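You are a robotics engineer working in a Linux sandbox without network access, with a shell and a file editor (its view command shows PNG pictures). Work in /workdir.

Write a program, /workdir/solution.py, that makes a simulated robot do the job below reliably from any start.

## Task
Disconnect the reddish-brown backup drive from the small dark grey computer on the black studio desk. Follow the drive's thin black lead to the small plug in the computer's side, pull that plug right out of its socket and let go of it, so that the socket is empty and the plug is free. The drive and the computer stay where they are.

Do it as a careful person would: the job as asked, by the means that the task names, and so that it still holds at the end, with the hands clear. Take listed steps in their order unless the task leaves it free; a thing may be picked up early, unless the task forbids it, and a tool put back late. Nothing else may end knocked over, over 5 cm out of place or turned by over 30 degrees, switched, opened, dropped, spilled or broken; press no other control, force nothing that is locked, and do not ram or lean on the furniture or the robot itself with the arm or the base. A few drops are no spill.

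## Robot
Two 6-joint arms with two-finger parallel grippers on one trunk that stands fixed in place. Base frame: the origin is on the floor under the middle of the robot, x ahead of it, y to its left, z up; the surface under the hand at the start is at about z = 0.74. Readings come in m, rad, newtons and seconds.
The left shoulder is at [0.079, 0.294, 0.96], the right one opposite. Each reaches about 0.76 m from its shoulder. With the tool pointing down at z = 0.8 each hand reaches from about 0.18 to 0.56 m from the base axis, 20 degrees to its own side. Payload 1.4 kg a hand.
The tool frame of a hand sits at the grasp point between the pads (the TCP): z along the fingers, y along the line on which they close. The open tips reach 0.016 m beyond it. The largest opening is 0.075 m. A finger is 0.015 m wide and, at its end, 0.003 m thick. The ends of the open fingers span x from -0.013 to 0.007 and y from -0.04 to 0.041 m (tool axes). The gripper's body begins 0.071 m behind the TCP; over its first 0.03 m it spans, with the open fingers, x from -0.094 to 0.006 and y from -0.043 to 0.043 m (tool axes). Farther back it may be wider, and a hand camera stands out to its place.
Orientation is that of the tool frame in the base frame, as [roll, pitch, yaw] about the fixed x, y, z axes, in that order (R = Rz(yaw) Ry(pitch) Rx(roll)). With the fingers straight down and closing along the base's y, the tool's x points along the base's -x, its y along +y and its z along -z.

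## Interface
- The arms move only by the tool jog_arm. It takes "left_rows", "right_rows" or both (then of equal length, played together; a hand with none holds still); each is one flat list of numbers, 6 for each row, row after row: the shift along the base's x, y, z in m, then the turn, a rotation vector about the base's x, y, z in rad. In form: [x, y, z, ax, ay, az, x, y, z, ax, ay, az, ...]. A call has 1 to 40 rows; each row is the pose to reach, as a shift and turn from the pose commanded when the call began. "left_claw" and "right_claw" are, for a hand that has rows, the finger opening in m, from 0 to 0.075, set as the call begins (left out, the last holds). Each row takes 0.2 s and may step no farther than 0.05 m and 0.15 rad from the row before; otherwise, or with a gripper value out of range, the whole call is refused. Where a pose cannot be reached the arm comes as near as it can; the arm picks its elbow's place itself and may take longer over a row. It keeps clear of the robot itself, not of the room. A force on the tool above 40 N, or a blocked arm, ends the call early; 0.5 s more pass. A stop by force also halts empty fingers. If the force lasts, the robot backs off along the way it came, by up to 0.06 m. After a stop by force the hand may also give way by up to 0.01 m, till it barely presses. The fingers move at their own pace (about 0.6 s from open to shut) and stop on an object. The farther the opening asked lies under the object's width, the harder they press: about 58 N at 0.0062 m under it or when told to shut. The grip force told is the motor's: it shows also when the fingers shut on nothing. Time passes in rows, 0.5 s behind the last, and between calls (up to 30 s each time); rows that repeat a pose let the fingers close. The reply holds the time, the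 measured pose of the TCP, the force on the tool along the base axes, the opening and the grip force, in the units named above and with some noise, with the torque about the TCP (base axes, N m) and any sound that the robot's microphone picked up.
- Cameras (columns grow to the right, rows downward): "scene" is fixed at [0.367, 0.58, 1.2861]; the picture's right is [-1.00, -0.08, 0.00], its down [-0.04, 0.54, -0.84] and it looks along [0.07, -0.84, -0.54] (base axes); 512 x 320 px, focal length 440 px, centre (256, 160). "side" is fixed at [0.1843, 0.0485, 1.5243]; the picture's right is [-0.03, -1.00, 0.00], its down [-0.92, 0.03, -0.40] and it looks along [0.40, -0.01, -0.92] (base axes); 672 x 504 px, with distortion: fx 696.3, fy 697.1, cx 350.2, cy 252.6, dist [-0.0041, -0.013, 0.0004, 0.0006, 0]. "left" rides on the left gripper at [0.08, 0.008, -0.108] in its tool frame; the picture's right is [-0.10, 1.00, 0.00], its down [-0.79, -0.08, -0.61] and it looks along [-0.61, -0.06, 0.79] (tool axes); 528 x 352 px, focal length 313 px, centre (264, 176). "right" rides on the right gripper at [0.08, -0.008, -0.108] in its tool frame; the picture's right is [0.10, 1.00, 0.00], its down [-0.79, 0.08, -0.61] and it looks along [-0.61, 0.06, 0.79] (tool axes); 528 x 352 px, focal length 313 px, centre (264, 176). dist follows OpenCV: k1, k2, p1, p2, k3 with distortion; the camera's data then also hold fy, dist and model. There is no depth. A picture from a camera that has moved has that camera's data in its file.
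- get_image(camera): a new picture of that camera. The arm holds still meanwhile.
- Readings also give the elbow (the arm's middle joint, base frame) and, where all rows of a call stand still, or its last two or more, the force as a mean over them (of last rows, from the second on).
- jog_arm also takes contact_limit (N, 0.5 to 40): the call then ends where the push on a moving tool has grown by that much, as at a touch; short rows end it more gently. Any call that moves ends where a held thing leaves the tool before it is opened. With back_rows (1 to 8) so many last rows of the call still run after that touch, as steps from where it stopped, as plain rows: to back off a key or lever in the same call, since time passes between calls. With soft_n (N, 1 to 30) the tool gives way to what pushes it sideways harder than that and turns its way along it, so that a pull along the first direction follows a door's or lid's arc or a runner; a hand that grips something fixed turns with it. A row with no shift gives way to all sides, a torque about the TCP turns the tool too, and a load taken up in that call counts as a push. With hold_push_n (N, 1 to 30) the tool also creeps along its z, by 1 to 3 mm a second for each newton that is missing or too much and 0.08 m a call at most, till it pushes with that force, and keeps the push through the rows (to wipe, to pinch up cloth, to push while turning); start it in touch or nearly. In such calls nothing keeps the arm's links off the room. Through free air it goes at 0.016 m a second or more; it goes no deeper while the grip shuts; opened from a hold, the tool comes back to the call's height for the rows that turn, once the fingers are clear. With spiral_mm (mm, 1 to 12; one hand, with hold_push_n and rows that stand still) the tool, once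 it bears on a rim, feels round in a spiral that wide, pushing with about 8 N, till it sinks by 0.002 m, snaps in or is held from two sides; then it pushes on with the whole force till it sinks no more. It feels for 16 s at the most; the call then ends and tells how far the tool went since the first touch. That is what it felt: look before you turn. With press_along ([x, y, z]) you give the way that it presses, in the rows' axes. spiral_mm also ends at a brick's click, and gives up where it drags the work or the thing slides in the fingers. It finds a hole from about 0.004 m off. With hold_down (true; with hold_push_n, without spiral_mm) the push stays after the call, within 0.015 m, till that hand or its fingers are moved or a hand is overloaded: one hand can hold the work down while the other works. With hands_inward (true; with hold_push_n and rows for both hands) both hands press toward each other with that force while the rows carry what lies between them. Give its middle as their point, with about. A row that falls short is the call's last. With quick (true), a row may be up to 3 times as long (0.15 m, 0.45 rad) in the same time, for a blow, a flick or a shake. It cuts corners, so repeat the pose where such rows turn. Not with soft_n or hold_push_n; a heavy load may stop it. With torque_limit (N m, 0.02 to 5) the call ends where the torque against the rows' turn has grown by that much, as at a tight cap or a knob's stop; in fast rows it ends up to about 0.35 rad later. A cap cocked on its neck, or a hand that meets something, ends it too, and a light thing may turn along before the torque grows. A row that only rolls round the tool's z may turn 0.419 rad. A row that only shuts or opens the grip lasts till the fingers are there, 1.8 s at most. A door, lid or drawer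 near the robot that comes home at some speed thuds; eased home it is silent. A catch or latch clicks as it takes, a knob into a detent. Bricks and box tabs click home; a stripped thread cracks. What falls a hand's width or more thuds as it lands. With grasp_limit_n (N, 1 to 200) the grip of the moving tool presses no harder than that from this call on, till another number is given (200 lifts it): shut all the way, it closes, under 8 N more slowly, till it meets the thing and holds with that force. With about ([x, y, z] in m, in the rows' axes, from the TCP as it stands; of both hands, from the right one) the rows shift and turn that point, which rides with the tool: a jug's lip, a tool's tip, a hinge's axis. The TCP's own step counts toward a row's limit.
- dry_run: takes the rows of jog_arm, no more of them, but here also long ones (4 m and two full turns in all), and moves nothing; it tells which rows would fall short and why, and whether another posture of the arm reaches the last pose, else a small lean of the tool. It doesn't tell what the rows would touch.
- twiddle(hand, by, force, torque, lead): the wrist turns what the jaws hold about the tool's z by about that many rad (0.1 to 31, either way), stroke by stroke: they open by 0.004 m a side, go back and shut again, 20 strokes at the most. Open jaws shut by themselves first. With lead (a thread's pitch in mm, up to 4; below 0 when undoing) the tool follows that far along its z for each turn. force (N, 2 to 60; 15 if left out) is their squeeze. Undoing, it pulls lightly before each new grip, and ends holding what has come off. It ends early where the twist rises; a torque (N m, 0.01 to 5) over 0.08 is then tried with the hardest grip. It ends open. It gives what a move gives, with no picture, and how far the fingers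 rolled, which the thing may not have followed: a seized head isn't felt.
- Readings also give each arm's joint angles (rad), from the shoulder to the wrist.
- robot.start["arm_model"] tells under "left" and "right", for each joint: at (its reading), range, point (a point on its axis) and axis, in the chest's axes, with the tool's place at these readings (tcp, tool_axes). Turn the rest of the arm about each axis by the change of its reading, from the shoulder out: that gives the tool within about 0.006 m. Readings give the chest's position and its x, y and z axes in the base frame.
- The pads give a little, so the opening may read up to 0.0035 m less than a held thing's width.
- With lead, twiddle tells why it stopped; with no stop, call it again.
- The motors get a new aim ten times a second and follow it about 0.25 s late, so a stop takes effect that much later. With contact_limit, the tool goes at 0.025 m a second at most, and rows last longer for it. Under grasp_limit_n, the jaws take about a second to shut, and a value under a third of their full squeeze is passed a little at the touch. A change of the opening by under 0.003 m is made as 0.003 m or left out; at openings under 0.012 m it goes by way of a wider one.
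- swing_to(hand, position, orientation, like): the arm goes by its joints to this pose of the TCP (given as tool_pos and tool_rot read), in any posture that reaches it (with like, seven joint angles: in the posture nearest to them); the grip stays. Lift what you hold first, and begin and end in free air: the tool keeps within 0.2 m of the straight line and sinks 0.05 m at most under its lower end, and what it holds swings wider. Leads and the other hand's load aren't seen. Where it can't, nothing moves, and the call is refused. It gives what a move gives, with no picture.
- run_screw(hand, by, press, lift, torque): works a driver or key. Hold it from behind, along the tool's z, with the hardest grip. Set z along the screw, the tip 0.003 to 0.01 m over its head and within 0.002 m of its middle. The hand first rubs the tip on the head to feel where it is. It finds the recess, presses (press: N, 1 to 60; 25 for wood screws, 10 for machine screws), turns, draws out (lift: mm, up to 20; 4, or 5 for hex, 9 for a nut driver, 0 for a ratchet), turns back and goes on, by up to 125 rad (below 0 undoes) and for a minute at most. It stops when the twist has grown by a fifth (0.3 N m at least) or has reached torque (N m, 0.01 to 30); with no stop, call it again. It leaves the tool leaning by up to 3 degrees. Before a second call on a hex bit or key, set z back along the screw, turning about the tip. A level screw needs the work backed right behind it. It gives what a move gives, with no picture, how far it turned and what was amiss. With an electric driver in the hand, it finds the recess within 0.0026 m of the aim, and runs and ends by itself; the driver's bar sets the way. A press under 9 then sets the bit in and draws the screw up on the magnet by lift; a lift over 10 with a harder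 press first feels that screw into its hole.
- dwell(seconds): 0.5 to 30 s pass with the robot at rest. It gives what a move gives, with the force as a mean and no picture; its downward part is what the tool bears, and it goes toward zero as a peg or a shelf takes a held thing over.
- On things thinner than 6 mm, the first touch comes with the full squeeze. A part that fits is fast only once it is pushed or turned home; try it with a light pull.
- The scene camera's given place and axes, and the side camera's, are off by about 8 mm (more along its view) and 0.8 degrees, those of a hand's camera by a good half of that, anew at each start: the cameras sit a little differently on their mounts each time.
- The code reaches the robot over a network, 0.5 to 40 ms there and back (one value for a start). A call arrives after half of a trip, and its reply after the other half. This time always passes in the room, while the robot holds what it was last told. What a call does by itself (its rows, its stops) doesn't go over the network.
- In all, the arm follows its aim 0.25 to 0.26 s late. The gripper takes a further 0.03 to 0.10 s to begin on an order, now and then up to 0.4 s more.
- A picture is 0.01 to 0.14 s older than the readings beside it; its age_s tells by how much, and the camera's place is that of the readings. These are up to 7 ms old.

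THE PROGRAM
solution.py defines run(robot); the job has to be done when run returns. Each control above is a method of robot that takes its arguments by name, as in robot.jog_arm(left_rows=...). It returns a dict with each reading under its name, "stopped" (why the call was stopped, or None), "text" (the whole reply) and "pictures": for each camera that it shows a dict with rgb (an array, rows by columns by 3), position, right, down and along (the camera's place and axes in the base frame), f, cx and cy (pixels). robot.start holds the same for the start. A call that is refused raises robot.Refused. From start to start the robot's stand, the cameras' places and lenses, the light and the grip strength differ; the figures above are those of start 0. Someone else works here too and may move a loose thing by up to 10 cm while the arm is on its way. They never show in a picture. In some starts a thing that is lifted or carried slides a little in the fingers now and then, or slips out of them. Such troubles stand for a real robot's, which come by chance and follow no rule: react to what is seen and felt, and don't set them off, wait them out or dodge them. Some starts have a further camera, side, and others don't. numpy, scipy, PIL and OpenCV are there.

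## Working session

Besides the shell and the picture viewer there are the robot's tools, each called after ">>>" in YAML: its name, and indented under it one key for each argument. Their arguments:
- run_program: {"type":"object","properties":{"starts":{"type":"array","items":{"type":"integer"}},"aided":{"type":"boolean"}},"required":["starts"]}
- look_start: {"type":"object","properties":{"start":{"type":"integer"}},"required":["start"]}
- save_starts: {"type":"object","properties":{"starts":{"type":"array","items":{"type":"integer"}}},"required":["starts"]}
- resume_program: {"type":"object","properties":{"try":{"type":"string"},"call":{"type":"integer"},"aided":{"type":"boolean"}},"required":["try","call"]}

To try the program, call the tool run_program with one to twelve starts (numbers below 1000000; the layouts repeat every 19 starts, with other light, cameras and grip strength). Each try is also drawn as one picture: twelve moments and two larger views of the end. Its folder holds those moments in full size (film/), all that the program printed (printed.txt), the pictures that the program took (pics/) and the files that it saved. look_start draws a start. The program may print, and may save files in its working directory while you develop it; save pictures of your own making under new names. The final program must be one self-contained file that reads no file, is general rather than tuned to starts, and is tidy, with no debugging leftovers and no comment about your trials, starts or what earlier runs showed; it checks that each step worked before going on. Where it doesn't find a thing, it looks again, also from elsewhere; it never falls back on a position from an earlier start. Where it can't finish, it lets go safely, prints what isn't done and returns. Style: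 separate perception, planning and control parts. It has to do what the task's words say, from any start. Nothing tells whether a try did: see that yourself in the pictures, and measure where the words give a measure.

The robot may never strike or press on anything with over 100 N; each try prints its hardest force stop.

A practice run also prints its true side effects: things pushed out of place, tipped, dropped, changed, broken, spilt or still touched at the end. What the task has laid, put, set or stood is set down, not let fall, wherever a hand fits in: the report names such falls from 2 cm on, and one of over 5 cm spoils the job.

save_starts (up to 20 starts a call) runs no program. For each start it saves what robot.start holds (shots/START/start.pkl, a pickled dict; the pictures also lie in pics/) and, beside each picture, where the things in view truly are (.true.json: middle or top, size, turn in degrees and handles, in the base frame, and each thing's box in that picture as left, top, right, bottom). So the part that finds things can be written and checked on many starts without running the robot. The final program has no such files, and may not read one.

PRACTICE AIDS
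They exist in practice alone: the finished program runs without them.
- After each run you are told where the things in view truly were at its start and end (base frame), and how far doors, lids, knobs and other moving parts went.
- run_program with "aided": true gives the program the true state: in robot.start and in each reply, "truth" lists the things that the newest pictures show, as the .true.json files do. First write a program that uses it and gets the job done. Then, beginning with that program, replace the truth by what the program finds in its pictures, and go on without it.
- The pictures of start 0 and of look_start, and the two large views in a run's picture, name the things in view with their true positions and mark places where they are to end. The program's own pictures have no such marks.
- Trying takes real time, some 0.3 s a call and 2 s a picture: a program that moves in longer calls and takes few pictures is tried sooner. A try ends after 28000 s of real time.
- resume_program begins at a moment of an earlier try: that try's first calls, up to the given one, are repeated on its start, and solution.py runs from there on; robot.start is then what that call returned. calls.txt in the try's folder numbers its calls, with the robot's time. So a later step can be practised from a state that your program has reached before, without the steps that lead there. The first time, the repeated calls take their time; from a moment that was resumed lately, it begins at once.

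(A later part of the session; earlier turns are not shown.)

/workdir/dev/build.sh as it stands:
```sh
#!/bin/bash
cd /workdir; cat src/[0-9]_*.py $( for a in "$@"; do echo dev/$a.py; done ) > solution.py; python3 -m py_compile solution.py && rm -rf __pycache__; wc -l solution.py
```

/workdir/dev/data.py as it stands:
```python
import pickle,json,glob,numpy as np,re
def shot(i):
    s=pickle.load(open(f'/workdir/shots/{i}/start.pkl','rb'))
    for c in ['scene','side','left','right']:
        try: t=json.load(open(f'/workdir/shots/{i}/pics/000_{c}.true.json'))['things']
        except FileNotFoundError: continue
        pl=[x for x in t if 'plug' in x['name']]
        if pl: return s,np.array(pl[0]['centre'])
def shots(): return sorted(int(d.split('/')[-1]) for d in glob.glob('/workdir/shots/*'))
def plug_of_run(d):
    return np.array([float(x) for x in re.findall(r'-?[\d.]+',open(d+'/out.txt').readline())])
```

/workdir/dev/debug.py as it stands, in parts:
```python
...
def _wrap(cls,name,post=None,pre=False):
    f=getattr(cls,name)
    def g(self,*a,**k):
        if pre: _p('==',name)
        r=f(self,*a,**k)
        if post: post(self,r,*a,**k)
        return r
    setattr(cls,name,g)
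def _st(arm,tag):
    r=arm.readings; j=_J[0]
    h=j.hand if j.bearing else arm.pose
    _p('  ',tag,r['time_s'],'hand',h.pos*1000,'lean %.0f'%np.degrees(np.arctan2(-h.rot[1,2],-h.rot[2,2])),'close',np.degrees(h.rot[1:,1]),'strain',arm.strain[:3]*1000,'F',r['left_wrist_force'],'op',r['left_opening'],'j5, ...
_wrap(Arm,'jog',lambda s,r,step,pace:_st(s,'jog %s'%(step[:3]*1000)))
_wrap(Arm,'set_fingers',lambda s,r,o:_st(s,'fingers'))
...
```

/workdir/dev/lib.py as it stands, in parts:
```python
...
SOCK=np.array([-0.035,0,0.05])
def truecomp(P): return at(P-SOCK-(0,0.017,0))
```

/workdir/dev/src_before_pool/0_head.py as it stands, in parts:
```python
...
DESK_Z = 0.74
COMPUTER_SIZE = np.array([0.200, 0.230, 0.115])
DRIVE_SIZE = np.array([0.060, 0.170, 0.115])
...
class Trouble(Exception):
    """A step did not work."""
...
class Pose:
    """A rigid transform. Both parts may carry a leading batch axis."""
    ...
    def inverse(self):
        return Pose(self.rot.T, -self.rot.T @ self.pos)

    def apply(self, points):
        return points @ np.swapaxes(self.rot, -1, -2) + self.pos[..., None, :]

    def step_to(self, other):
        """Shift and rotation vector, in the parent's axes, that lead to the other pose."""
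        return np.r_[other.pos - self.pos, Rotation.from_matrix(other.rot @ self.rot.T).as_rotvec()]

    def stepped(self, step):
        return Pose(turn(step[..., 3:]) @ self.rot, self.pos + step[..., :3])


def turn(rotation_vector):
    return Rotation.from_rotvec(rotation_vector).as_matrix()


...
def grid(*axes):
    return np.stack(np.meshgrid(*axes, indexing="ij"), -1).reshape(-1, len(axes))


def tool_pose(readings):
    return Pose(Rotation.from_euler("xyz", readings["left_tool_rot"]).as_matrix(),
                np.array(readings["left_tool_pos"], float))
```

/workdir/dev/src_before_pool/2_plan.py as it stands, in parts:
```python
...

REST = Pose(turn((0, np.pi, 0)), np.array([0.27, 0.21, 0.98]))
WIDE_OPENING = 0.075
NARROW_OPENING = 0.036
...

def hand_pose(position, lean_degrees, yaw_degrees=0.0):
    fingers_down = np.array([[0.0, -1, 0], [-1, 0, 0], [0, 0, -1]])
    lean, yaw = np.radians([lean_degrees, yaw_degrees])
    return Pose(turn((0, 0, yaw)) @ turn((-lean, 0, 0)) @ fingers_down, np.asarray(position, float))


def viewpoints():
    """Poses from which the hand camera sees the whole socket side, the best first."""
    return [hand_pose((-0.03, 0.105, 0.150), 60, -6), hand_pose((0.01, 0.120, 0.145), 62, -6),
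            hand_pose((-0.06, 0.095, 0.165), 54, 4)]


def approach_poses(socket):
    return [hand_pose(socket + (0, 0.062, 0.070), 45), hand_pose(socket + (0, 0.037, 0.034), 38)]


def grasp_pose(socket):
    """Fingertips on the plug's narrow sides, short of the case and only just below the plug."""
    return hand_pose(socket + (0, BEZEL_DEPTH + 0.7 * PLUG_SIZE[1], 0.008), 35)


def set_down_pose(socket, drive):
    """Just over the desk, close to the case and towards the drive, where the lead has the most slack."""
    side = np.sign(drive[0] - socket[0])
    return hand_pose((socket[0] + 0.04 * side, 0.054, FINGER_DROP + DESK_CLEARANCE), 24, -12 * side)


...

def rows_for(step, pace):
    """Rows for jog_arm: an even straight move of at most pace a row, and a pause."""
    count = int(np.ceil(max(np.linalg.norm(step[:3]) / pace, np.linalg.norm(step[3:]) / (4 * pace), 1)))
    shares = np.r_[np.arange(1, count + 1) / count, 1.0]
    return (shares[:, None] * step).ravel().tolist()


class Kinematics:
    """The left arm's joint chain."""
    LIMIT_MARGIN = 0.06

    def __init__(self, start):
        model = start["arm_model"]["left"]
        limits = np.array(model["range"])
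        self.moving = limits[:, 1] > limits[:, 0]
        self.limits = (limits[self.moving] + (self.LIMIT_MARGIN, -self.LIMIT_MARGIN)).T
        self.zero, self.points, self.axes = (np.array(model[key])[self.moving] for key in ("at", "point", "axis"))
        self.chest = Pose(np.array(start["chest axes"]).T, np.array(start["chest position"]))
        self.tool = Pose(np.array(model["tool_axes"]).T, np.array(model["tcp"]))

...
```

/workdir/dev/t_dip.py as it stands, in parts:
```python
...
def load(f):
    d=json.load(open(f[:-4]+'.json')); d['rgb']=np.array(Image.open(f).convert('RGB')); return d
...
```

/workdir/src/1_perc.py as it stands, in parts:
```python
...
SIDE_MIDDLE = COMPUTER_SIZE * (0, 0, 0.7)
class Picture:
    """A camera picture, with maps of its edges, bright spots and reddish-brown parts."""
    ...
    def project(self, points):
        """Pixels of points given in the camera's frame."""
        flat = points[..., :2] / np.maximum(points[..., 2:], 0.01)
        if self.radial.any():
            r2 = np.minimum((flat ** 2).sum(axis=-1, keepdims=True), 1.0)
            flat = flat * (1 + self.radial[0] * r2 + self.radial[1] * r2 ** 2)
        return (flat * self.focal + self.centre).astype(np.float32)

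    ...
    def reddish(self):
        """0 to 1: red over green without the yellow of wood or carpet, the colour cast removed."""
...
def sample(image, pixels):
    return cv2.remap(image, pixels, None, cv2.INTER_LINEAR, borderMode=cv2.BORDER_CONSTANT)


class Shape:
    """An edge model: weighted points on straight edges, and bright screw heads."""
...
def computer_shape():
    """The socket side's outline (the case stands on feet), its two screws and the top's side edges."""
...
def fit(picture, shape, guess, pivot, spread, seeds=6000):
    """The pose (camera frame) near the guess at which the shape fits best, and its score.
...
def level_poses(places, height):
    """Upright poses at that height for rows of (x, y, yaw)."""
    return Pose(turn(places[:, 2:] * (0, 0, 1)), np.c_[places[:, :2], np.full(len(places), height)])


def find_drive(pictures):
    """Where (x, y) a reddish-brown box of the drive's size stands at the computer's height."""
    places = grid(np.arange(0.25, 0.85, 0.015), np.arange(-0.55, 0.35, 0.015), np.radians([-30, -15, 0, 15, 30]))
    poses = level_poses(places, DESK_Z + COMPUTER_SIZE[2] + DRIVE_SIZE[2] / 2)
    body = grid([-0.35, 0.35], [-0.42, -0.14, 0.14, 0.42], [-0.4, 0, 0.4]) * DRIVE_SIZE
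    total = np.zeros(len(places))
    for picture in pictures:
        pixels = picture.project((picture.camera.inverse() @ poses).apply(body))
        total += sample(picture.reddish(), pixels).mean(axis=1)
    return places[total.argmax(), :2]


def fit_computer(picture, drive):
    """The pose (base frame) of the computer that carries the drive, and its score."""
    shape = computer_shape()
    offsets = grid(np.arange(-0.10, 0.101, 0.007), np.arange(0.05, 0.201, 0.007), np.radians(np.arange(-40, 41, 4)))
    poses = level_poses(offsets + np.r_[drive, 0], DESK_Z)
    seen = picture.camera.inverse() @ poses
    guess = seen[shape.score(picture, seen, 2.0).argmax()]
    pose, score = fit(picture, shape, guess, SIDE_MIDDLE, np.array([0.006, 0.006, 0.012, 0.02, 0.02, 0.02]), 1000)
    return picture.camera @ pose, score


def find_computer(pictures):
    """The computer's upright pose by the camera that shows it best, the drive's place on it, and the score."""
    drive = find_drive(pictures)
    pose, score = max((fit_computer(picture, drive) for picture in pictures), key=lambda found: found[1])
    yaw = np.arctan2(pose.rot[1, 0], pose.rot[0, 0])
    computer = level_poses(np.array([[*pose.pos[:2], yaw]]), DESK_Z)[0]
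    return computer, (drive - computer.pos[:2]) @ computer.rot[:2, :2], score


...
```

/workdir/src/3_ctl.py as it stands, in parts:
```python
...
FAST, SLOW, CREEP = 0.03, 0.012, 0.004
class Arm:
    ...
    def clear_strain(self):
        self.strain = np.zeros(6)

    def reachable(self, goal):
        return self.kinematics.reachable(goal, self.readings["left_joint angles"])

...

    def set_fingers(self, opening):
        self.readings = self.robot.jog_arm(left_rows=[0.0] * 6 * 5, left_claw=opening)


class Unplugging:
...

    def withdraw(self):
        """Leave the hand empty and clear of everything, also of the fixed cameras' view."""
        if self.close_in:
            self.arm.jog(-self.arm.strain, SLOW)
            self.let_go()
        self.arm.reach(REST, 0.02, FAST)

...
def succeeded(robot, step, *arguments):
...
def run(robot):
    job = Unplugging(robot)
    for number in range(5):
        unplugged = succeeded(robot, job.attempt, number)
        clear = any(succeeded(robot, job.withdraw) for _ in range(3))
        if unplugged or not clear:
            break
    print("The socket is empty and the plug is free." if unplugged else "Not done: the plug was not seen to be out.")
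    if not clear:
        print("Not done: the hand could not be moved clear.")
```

View /workdir/dev/m.png

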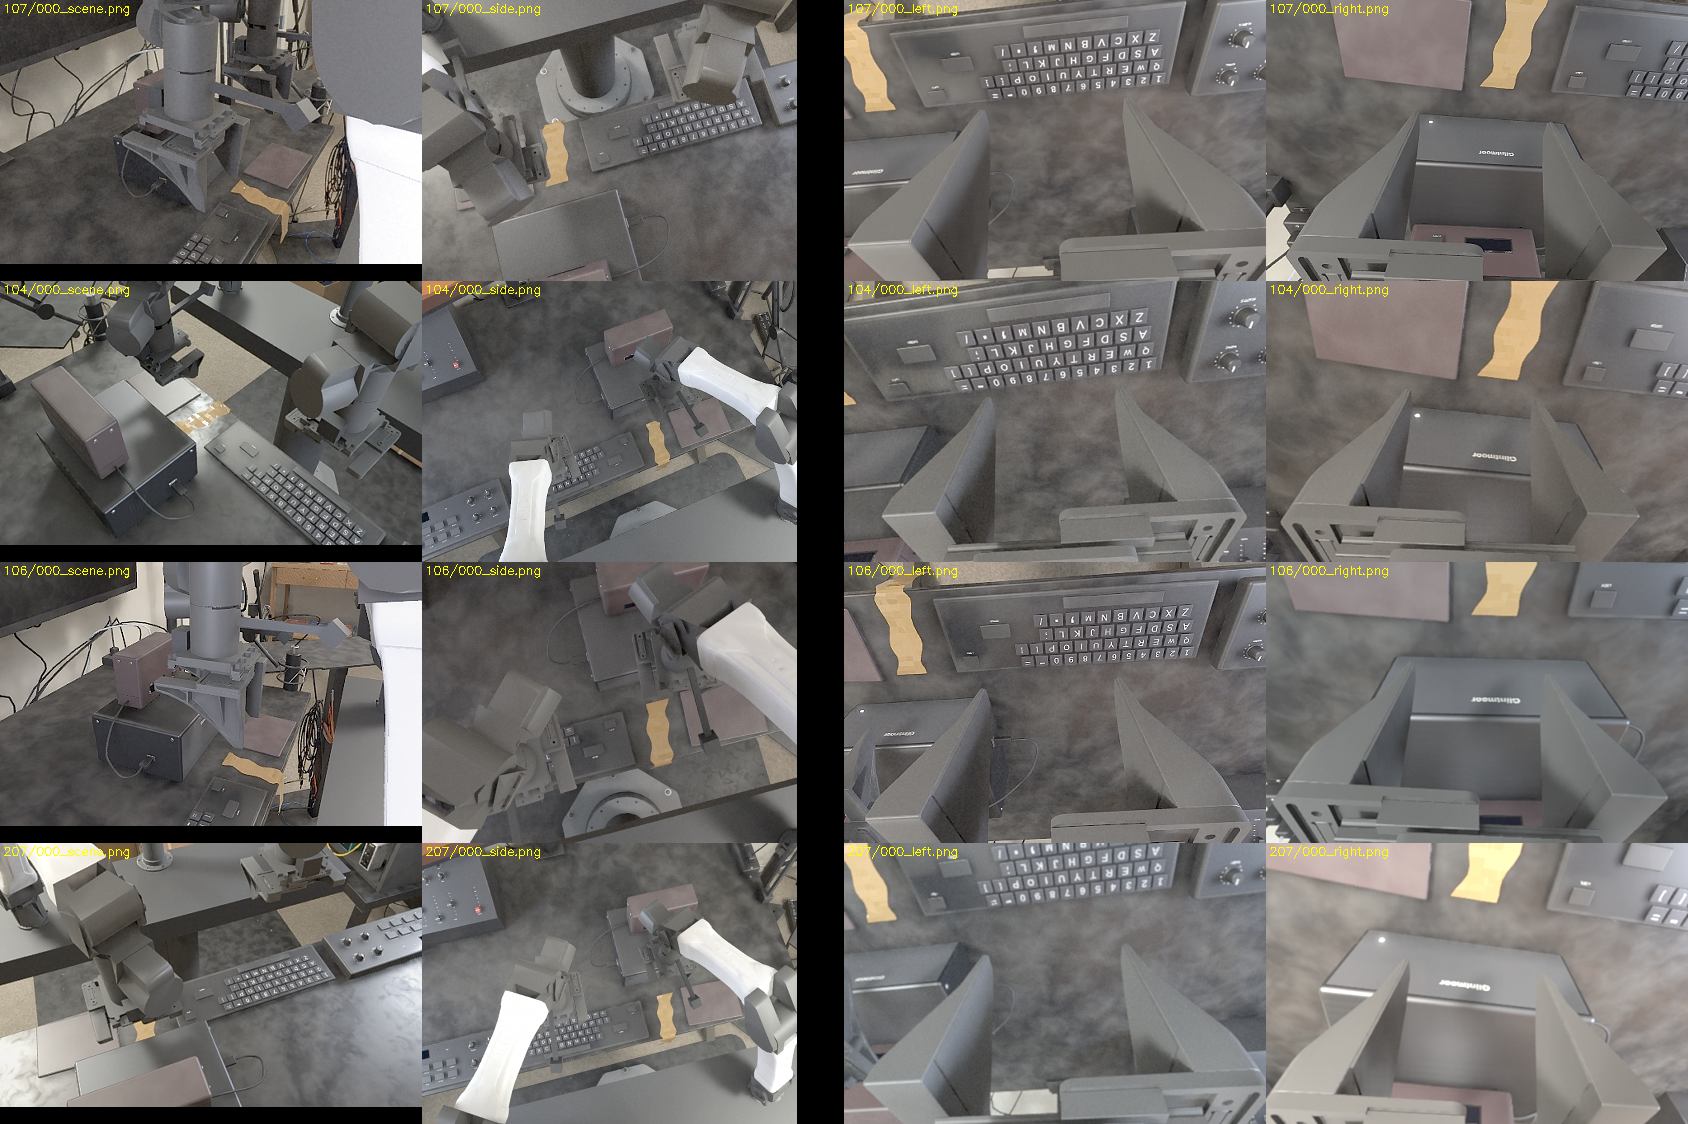

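```bash
cd /workdir/dev; nproc; cat > t_coarse2.py <<'E'
from lib import *; import time,multiprocessing as mp
cv2.setNumThreads(1)
def cands(pictures,n=3):
    places = grid(np.arange(0.25, 0.85, 0.015), np.arange(-0.55, 0.35, 0.015), np.radians([-30, -15, 0, 15, 30]))
    poses = level_poses(places, DESK_Z + COMPUTER_SIZE[2] + DRIVE_SIZE[2] / 2)
    body = grid([-0.35, 0.35], [-0.42, -0.14, 0.14, 0.42], [-0.4, 0, 0.4]) * DRIVE_SIZE
    total = sum(sample(p.reddish(), p.project((p.camera.inverse() @ poses).apply(body))).mean(axis=1) for p in pictures)
    out=[]
    for _ in range(n):
        k=total.argmax(); out.append((places[k,:2],total[k])); total[np.linalg.norm(places[:,:2]-places[k,:2],axis=1)<0.13]=-1
    return out
def one(i):
    s,P=shot(i); T=truecomp(P); D=P[:2]+(0.075,-0.152); res={}
    for name,cams in (('both',('scene','side')),('scene',('scene',))):
        pics=[Picture(s['pictures'][c]) for c in cams]; r=[]
        for d,ds in cands(pics):
            for c,p in zip(cams,pics):
                pose,sc=fit_computer(p,d); e=T.step_to(pose)
                r.append((c,np.linalg.norm(d-D),ds,sc,np.linalg.norm(e[:2]),abs(np.degrees(e[5]))))
        res[name]=r
    return i,res
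if __name__=='__main__':
    R=dict(mp.Pool().map(one,shots())); pickle.dump(R,open('coarse2.pkl','wb'))
    for name in('both','scene'):
        print(name); good=[];bad=[]
        for i,res in R.items():
            r=res[name]; b=max(r,key=lambda v:v[3]); first=max(r[:len(r)//3],key=lambda v:v[3])
            good.append(max([v[3] for v in r if v[4]<0.035],default=0)); bad.append(max([v[3] for v in r if v[4]>=0.035],default=0))
            if b[4]>0.03 or b[3]<0.33 or first[4]>0.03: print(' ',i,'best',b[0],np.round(b[1:],2).tolist(),'first',np.round(first[1:],2).tolist(),'drive',[(round(v[1],2),round(float(v[2]),2)) for v in r[::len(r)//3]])
        print(' good',np.round(np.sort(good)[:10],2).tolist(),'bad',np.round(np.sort(bad)[-10:],2).tolist())
E
time OMP_NUM_THREADS=1 python3 t_coarse2.py | sed 's/np.float64//g'
```

```text
2
both
  107 best side [0.06, 0.4, 0.34, 0.01, 0.31] first [0.34, 0.46, 0.24, 0.29, 31.52] drive [((0.34), 0.46), ((0.06), 0.4), ((0.13), 0.25)]
 good [0.34, 0.35, 0.37, 0.39, 0.4, 0.41, 0.41, 0.43, 0.43, 0.43] bad [0.32, 0.32, 0.32, 0.33, 0.33, 0.34, 0.34, 0.35, 0.35, 0.42]
scene
  8 best scene [0.04, 0.84, 0.25, 0.01, 3.44] first [0.04, 0.84, 0.25, 0.01, 3.44] drive [((0.04), 0.84), ((0.09), 0.56), ((0.31), 0.37)]
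  15 best scene [0.04, 0.77, 0.33, 0.0, 0.06] first [0.04, 0.77, 0.33, 0.0, 0.06] drive [((0.04), 0.77), ((0.15), 0.49), ((0.32), 0.47)]
  19 best scene [0.07, 0.82, 0.28, 0.02, 2.32] first [0.07, 0.82, 0.28, 0.02, 2.32] drive [((0.07), 0.82), ((0.31), 0.53), ((0.08), 0.52)]
  37 best scene [0.01, 0.87, 0.26, 0.06, 15.93] first [0.01, 0.87, 0.26, 0.06, 15.93] drive [((0.01), 0.87), ((0.14), 0.51), ((0.13), 0.42)]
  39 best scene [0.01, 0.84, 0.31, 0.02, 1.14] first [0.01, 0.84, 0.31, 0.02, 1.14] drive [((0.01), 0.84), ((0.13), 0.55), ((0.31), 0.53)]
  107 best scene [0.06, 0.29, 0.31, 0.02, 15.94] first [0.34, 0.46, 0.14, 0.32, 15.74] drive [((0.34), 0.46), ((0.06), 0.29), ((0.19), 0.21)]
  110 best scene [0.03, 0.83, 0.33, 0.02, 1.16] first [0.03, 0.83, 0.33, 0.02, 1.16] drive [((0.03), 0.83), ((0.12), 0.55), ((0.16), 0.5)]
  205 best scene [0.05, 0.8, 0.25, 0.02, 2.89] first [0.05, 0.8, 0.25, 0.02, 2.89] drive [((0.05), 0.8), ((0.09), 0.6), ((0.19), 0.51)]
  206 best scene [0.08, 0.14, 0.3, 0.12, 2.22] first [0.06, 0.33, 0.3, 0.01, 0.42] drive [((0.06), 0.33), ((0.08), 0.14), ((0.48), 0.08)]
  207 best scene [0.1, 0.06, 0.24, 0.0, 0.15] first [0.06, 0.27, 0.24, 0.0, 0.23] drive [((0.06), 0.27), ((0.42), 0.06), ((0.1), 0.06)]
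 good [0.0, 0.24, 0.25, 0.25, 0.28, 0.3, 0.31, 0.31, 0.33, 0.33] bad [0.24, 0.24, 0.25, 0.25, 0.26, 0.26, 0.3, 0.3, 0.31, 0.33]
real	1m44.927s
user	3m8.700s
sys	0m8.677s
```

```bash
cd /workdir/dev; cat > t_coarse3.py <<'E'
from lib import *; import time,multiprocessing as mp
from t_coarse2 import cands
cv2.setNumThreads(1)
def coarse_shape(v):
    base=computer_shape()
    half, top, far = COMPUTER_SIZE[0] / 2 - 0.0005, COMPUTER_SIZE[2] - 0.001, -COMPUTER_SIZE[1]+0.001
    e=[((x,far/2,top),(x,far,top),10,1.0) for x in (-half,half)]+[((-half,far,top),(half,far,top),14,1.5)]
    if v>1: e+=[((-half,0,0.005),(-half,far,0.005),16,1.5),((-half,far,0.008),(-half,far,top),8,0.7)]
    return Shape(base.edges+e,base.screws,1.0)
def fitc(picture, drive, shape):
    offsets = grid(np.arange(-0.10, 0.101, 0.007), np.arange(0.05, 0.201, 0.007), np.radians(np.arange(-40, 41, 4)))
    seen = picture.camera.inverse() @ level_poses(offsets + np.r_[drive, 0], DESK_Z)
    guess = seen[shape.score(picture, seen, 2.0).argmax()]
    pose, score = fit(picture, shape, guess, SIDE_MIDDLE, np.array([0.006, 0.006, 0.012, 0.02, 0.02, 0.02]), 1000)
    return picture.camera @ pose, score
def one(a):
    i,v=a
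    s,P=shot(i); T=truecomp(P); D=P[:2]+(0.075,-0.152); res={}
    for name,cams in (('both',('scene','side')),('scene',('scene',))):
        pics=[Picture(s['pictures'][c]) for c in cams]; r=[]
        for d,ds in cands(pics):
            for c,p in zip(cams,pics):
                pose,sc=fitc(p,d,coarse_shape(v)); e=T.step_to(pose)
                r.append((c,np.linalg.norm(d-D),ds,sc,np.linalg.norm(e[:2]),abs(np.degrees(e[5]))))
        res[name]=r
    return i,res
def report(R,w=0.15):
    for name in('both','scene'):
        m=[]
        for i,res in R.items():
            r=res[name]; ok=lambda v:v[4]<0.04 and v[5]<8; f=lambda v:v[3]+w*v[2]
            m.append((round(float(max([f(v) for v in r if ok(v)],default=0)-max([f(v) for v in r if not ok(v)],default=0)),2),i,round(float(max(r,key=f)[3]),2)))
        print(' ',name,sorted(m)[:7],'lowest best',sorted(v[2] for v in m)[:4],'max bad',round(max(v[3] for res in R.values() for v in res[name] if not ok(v)),2))
if __name__=='__main__':
    print('v0'); report(pickle.load(open('coarse2.pkl','rb')))
    for v in (1,2):
        R=dict(mp.Pool().map(one,[(i,v) for i in shots()])); pickle.dump(R,open(f'coarse3_{v}.pkl','wb')); print('v',v); report(R)
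E
time OMP_NUM_THREADS=1 python3 t_coarse3.py
```

```text
v0
  both [(0.07, 107, 0.34), (0.1, 37, 0.37), (0.11, 27, 0.39), (0.11, 207, 0.41), (0.17, 28, 0.43), (0.21, 103, 0.54), (0.21, 205, 0.35)] lowest best [0.34, 0.35, 0.37, 0.39] max bad 0.42
  scene [(-0.39, 37, 0.26), (-0.36, 107, 0.31), (0.03, 206, 0.3), (0.06, 207, 0.24), (0.1, 8, 0.25), (0.11, 19, 0.28), (0.12, 39, 0.31)] lowest best [0.24, 0.25, 0.25, 0.26] max bad 0.33
v 1
  both [(0.0, 2, 0.39), (0.05, 27, 0.31), (0.06, 207, 0.36), (0.07, 22, 0.34), (0.11, 37, 0.32), (0.11, 107, 0.38), (0.12, 36, 0.38)] lowest best [0.28, 0.31, 0.32, 0.34] max bad 0.39
  scene [(0.01, 207, 0.24), (0.07, 8, 0.2), (0.07, 19, 0.23), (0.07, 39, 0.24), (0.1, 107, 0.27), (0.11, 37, 0.3), (0.11, 206, 0.35)] lowest best [0.2, 0.23, 0.24, 0.24] max bad 0.38
v 2
  both [(0.07, 22, 0.31), (0.07, 27, 0.29), (0.07, 207, 0.32), (0.08, 15, 0.37), (0.09, 36, 0.32), (0.09, 37, 0.34), (0.12, 33, 0.32)] lowest best [0.24, 0.29, 0.3, 0.31] max bad 0.36
  scene [(-0.38, 37, 0.25), (-0.34, 39, 0.21), (-0.32, 8, 0.27), (-0.32, 15, 0.21), (-0.31, 110, 0.19), (0.02, 207, 0.21), (0.03, 27, 0.27)] lowest best [0.19, 0.2, 0.21, 0.21] max bad 0.37
real	4m40.141s
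user	8m23.351s
sys	0m21.575s
```

```bash
cd /workdir; python3 - <<'E'
p='src/1_perc.py'; s=open(p).read()
old=s[s.index('def find_drive('):s.index('def fit_computer(')]
new='''def find_drives(pictures):
    """Yield the likeliest places (x, y) of a drive at the computer's height, and how reddish each looks."""
    places = grid(np.arange(0.25, 0.85, 0.015), np.arange(-0.55, 0.35, 0.015), np.radians([-30, -15, 0, 15, 30]))
    poses = level_poses(places, DESK_Z + COMPUTER_SIZE[2] + DRIVE_SIZE[2] / 2)
    body = grid([-0.35, 0.35], [-0.42, -0.14, 0.14, 0.42], [-0.4, 0, 0.4]) * DRIVE_SIZE
    total = np.zeros(len(places))
    for picture in pictures:
        pixels = picture.project((picture.camera.inverse() @ poses).apply(body))
        total += sample(picture.reddish(), pixels).mean(axis=1)
    for _ in range(3):
        place = places[total.argmax(), :2]
        yield place, total.max()
        total[np.linalg.norm(places[:, :2] - place, axis=1) < 0.13] = 0


'''
s=s.replace(old,new)
s=s.replace('''    drive = find_drive(pictures)
    pose, score = max((fit_computer(picture, drive) for picture in pictures), key=lambda found: found[1])
''','''    sightings = []
    for drive, reddish in find_drives(pictures):
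        for picture in pictures:
            pose, score = fit_computer(picture, drive)
            sightings.append((score + 0.15 * reddish, pose, drive, score))
    _, pose, drive, score = max(sightings, key=lambda sighting: sighting[0])
''')
open(p,'w').write(s)

p='src/2_plan.py'; s=open(p).read()
s=s.replace('REST = Pose(turn((0, np.pi, 0)), np.array([0.27, 0.21, 0.98]))\n','REST_PLACES = np.array([(0.27, 0.21, 0.98), (0.26, 0.08, 1.00), (0.38, 0.22, 0.93)])\n')
s=s.replace('''def hand_pose(''','''def rest_pose(number):
    """Fingers down, near the robot (base frame). Each place leaves the fixed cameras another view."""
    return Pose(turn((0, np.pi, 0)), REST_PLACES[number % len(REST_PLACES)])


def hand_pose(''',1)
old=s[s.index('def rows_for('):s.index('class Kinematics')]
new='''def even_steps(step, pace):
    """Ever longer shares of the step, at most pace apart."""
    count = int(np.ceil(max(np.linalg.norm(step[:3]) / pace, np.linalg.norm(step[3:]) / (4 * pace), 1)))
    return np.arange(1, count + 1)[:, None] / count * step


def rows_for(route, pace):
    """Rows for jog_arm that follow the route (steps from its start) and pause at its end."""
    rows = [np.zeros(6)]
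    for step in route:
        rows.extend(rows[-1] + even_steps(step - rows[-1], pace))
    return np.ravel(rows[1:] + rows[-1:]).tolist()


'''
s=s.replace(old,new)
s=s.replace("    LIMIT_MARGIN = 0.06\n","    LIMIT_MARGINS = np.array([0.06, 0.06, 0.06, 0.15, 0.06, 0.06])\n    MISS_WEIGHTS = np.repeat([1.0, 0.02], 3)\n")
s=s.replace("        self.limits = (limits[self.moving] + (self.LIMIT_MARGIN, -self.LIMIT_MARGIN)).T\n","        self.limits = limits[self.moving].T + (self.LIMIT_MARGINS, -self.LIMIT_MARGINS)\n")
old=s[s.index('    def reachable('):]
new='''    def miss(self, angles, goal):
        return self.pose(angles).step_to(goal) * self.MISS_WEIGHTS

    def route(self, readings, goal):
        """Steps along the straight way to the goal, turned as little as keeps every joint off its limits."""
        start = tool_pose(readings)
        angles = np.clip(np.array(readings["left_joint angles"])[self.moving], *self.limits)
        steps = []
        for step in even_steps(start.step_to(goal), 0.06):
            wanted = start.stepped(step)
            angles = least_squares(self.miss, angles, bounds=self.limits, args=(wanted,)).x
            nearest = self.pose(angles)
            if np.linalg.norm(nearest.pos - wanted.pos) > 0.005:
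                raise Trouble("the arm cannot reach that far")
            steps.append(start.step_to(Pose(nearest.rot, wanted.pos)))
        return np.array(steps)


'''
s=s.replace(old,new)
open(p,'w').write(s)

p='src/3_ctl.py'; s=open(p).read()
old=s[s.index('    def reachable('):s.index('    def set_fingers(')]
new='''    def follow(self, route, pace):
        before = self.pose
        self.readings = self.robot.jog_arm(left_rows=rows_for(route, pace))
        if self.readings["stopped"]:
            self.clear_strain()
            raise Trouble(f"the arm was stopped ({self.readings['stopped']})")
        self.strain = self.strain + route[-1] - before.step_to(self.pose)

    def jog(self, step, pace):
        self.follow([step], pace)

    def reach(self, goal, tolerance, pace):
        """Go through free air to the goal, making up for the joints' friction."""
        self.clear_strain()
        for _ in range(6):
            route = self.kinematics.route(self.readings, goal)
            if np.abs(route[-1, :3]).max() < tolerance and np.linalg.norm(route[-1, 3:]) < 0.06:
                return
            self.follow(route, pace)
            if np.linalg.norm(self.strain[:3]) > self.STRAIN_LIMIT:
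                raise Trouble("the hand does not follow")

    def aim_at(self, goal, pace):
        """Command the goal and no more, so that the hand cannot jump past it when a load goes."""
        self.jog(self.kinematics.route(self.readings, goal)[-1] - self.strain, pace)

'''
s=s.replace(old,new)
s=s.replace('''    def withdraw(self):
        """Leave the hand empty and clear of everything, also of the fixed cameras' view."""''','''    def withdraw(self, number):
        """Leave the hand empty and clear of everything."""''')
s=s.replace("self.arm.reach(REST, 0.02, FAST)","self.arm.reach(rest_pose(number), 0.02, FAST)")
s=s.replace("succeeded(robot, job.withdraw) for","succeeded(robot, job.withdraw, number) for")
open(p,'w').write(s)

p='dev/debug.py'; s=open(p).read()
s=s.replace("_wrap(Arm,'jog',lambda s,r,step,pace:_st(s,'jog %s'%(step[:3]*1000)))","_wrap(Arm,'follow',lambda s,r,route,pace:_st(s,'jog %s'%(route[-1][:3]*1000)))")
open(p,'w').write(s)
E
cd dev; cat > t_route.py <<'E'
from lib import *; import time
def walk(K,rd,goal,pace):
    t=time.time(); route=K.route(rd,goal); dt=time.time()-t
    rows=np.array(rows_for(route,pace)).reshape(-1,6); st=tool_pose(rd); q=np.array(rd['left_joint angles'])[K.moving]; Q=[]
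    for r in rows:
        q=least_squares(K.miss,q,args=(st.stepped(r),)).x; Q.append(q)
    Q=np.array(Q); end=st.stepped(rows[-1]); j=np.zeros(7); j[K.moving]=q
    d=np.diff(np.vstack([np.zeros(6),rows]),axis=0)
    return dict(left_tool_pos=end.pos,left_tool_rot=Rotation.from_matrix(end.rot).as_euler('xyz'),**{'left_joint angles':j}),(len(rows),Q[:,3].max(),Q[:,5].max(),Q[:,4].min(),Q[:,2].min(),np.degrees(np.linalg.norm(end.step_to(goal)[3:])),np.linalg.norm(d[:,3:],axis=1).max(),np.abs(np.diff(Q,axis=0)).max(),dt)
np.set_printoptions(precision=2)
out={}
for i in shots()[::2]:
    s,P=shot(i); T=truecomp(P); K=Kinematics(s)
    rd,o=walk(K,s,T@viewpoints()[0],FAST); out.setdefault('start->view',[]).append(o); v=rd
    if i<12:
        for k in range(3):
            r2,o=walk(K,v,rest_pose(k),FAST); out.setdefault(f'view->rest{k}',[]).append(o)
            _,o=walk(K,r2,T@viewpoints()[0],FAST); out.setdefault(f'rest{k}->view',[]).append(o)
        r2=v
        for k in (1,2): r2,o=walk(K,r2,T@viewpoints()[k],FAST); out.setdefault(f'view{k}',[]).append(o)
        r2,o=walk(K,r2,T@approach_poses(SOCK)[0],SLOW); out.setdefault(f'view2->a0',[]).append(o)
        for n,g in zip(('a0','a1','grasp','down'),approach_poses(SOCK)+[grasp_pose(SOCK),set_down_pose(SOCK,[0.04,0])]):
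            rd,o=walk(K,rd,T@g,SLOW); out.setdefault(n,[]).append(o)
        for k in range(3): _,o=walk(K,rd,rest_pose(k),FAST); out.setdefault(f'down->rest{k}',[]).append(o)
print('rows j5 j7 j6min j4min goalerr rowturn dq time')
for k,v in out.items():
    v=np.array(v); m=v.max(0); m[3:5]=v.min(0)[3:5]; print(k,m)
E
python3 t_route.py
```

```text
rows j5 j7 j6min j4min goalerr rowturn dq time
start->view [17.    1.42  1.65  0.52  0.78  0.    0.11  0.17  0.07]
view->rest0 [17.    1.39  1.47  0.58  0.88  0.    0.11  0.15  0.05]
rest0->view [17.    1.39  1.65  0.52  0.88  0.    0.11  0.18  0.06]
view->rest1 [17.    1.39  1.51  0.58  0.9   1.83  0.11  0.12  0.06]
rest1->view [17.    1.37  1.65  0.52  0.89  0.    0.11  0.14  0.06]
view->rest2 [17.    1.39  1.47  0.58  0.8   0.    0.11  0.15  0.05]
rest2->view [17.    1.39  1.65  0.52  0.8   0.    0.11  0.18  0.06]
view1 [3.   1.39 1.6  0.49 0.24 3.52 0.03 0.53 0.02]
view2 [ 5.    1.86  2.    0.53 -1.07  0.54  0.06  0.27  0.02]
view2->a0 [ 7.    1.84  1.99  0.67 -1.02  0.    0.03  0.07  0.03]
a0 [7.   1.12 1.96 0.57 0.98 0.   0.05 0.09 0.01]
a1 [5.   0.78 2.   0.83 1.14 0.86 0.03 0.03 0.01]
grasp [4.   0.73 2.   0.95 1.08 2.27 0.02 0.03 0.01]
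down [7.   1.28 1.95 1.01 0.24 5.86 0.05 0.31 0.03]
down->rest0 [17.    2.96  1.65  1.18 -1.35  0.    0.1   0.18  0.05]
down->rest1 [15.    2.71  1.65  1.18 -1.05  1.83  0.1   0.17  0.06]
down->rest2 [15.    2.54  1.63  1.18 -1.06  0.    0.12  0.14  0.04]
```

```bash
cd /workdir; sed -i 's/LIMIT_MARGINS = np.array(\[0.06, 0.06, 0.06, 0.15, 0.06, 0.06\])/LIMIT_MARGINS = np.array([0.06, 0.06, 0.55, 0.15, 0.06, 0.06])/' src/2_plan.py; cd dev; cat >> t_route.py <<'E'
for i in (0,1,2):
    s,P=shot(i); T=truecomp(P); K=Kinematics(s); rd=s
    for n,g in zip('view a0 a1 grasp down'.split(),viewpoints()[:1]+approach_poses(SOCK)+[grasp_pose(SOCK),set_down_pose(SOCK,[0.04,0])]):
        rd,o=walk(K,rd,T@g,FAST); h=T.inverse()@tool_pose(rd)
        if n in('grasp','down'): print(i,n,rd['left_joint angles'],'turned by',np.degrees(g.step_to(h)[3:]),'z',h.rot[:,2],'close',h.rot[:,1])
E
python3 t_route.py
```

```text
rows j5 j7 j6min j4min goalerr rowturn dq time
start->view [17.    1.42  1.65  0.52  0.78  0.    0.11  0.17  0.07]
view->rest0 [17.    1.39  1.47  0.58  0.88  0.    0.11  0.15  0.05]
rest0->view [17.    1.39  1.65  0.52  0.88  0.    0.11  0.18  0.06]
view->rest1 [17.    1.39  1.51  0.58  0.9   1.83  0.11  0.12  0.05]
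rest1->view [17.    1.37  1.65  0.52  0.89  0.    0.11  0.14  0.06]
view->rest2 [17.    1.39  1.47  0.58  0.8   0.    0.11  0.15  0.05]
rest2->view [17.    1.39  1.65  0.52  0.8   0.    0.11  0.18  0.06]
view1 [3.   1.27 1.63 0.49 0.58 4.48 0.04 0.23 0.01]
view2 [5.   1.04 2.   0.53 0.96 0.54 0.06 0.24 0.02]
view2->a0 [7.   0.8  1.99 0.67 1.21 0.   0.03 0.07 0.02]
a0 [7.   1.12 1.96 0.57 0.98 0.   0.05 0.09 0.01]
a1 [5.   0.78 2.   0.83 1.14 0.86 0.03 0.03 0.01]
grasp [4.   0.73 2.   0.95 1.08 2.27 0.02 0.03 0.01]
down [7.   1.07 1.95 1.01 0.58 7.61 0.05 0.2  0.02]
down->rest0 [17.    1.32  1.66  1.18  0.78  0.    0.1   0.15  0.05]
down->rest1 [15.    1.39  1.67  1.18  0.77  1.83  0.11  0.14  0.05]
down->rest2 [15.    1.2   1.64  1.18  0.68  0.    0.12  0.14  0.04]
0 grasp [0.27 1.06 0.   1.19 0.71 0.98 1.89] turned by [-0. -0.  0.] z [ 0.   -0.57 -0.82] close [-1. -0. -0.]
0 down [0.23 1.39 0.   0.58 1.07 1.16 1.65] turned by [-0.92 -4.16  2.89] z [ 0.   -0.41 -0.91] close [-0.98  0.16 -0.07]
1 grasp [0.36 1.12 0.   1.08 0.7  1.   2.  ] turned by [ 0.01 -0.   -0.28] z [-0.   -0.57 -0.82] close [-1.  0. -0.]
1 down [0.32 1.39 0.   0.58 0.98 1.16 1.77] turned by [-1.96 -5.97  4.24] z [ 0.04 -0.43 -0.9 ] close [-0.99  0.13 -0.11]
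2 grasp [0.4  0.95 0.   1.42 0.53 1.   2.  ] turned by [ 0.01 -0.01 -2.25] z [-0.02 -0.57 -0.82] close [-1.    0.04 -0.  ]
2 down [0.35 1.26 0.   0.84 0.99 1.16 1.72] turned by [-0. -0.  0.] z [-0.08 -0.4  -0.91] close [-0.98  0.21 -0.  ]
```

```bash
cd /workdir
cat > dev/sum.py <<'E'
import sys,re
for d in sys.argv[1:]:
    t=open(d+'/out.txt').read(); sc={}
    for k,v in re.findall(r'SCORE (\w+) ([\d.]+)',t): sc.setdefault(k,[]).append(float(v))
    hand=lambda sec:re.search(r'hand (\[.*?\])',t[t.index(sec):]).group(1) if sec in t else None
    print(d[5:],' '.join(f'{k[:4]}:{min(v)}' for k,v in sc.items()),re.findall(r'find_socket \(array\((\[.*?\])',t)[-1].replace(' ',''),re.findall(r'plug_in_socket (\S+)',t),'grip',hand('== grip'),'down',hand('== set_down'),'j5max',max(float(v) for v in re.findall(r'j5,7 (\S+)',t)))
E
dev/build.sh debug
```

```text
777 solution.py
```

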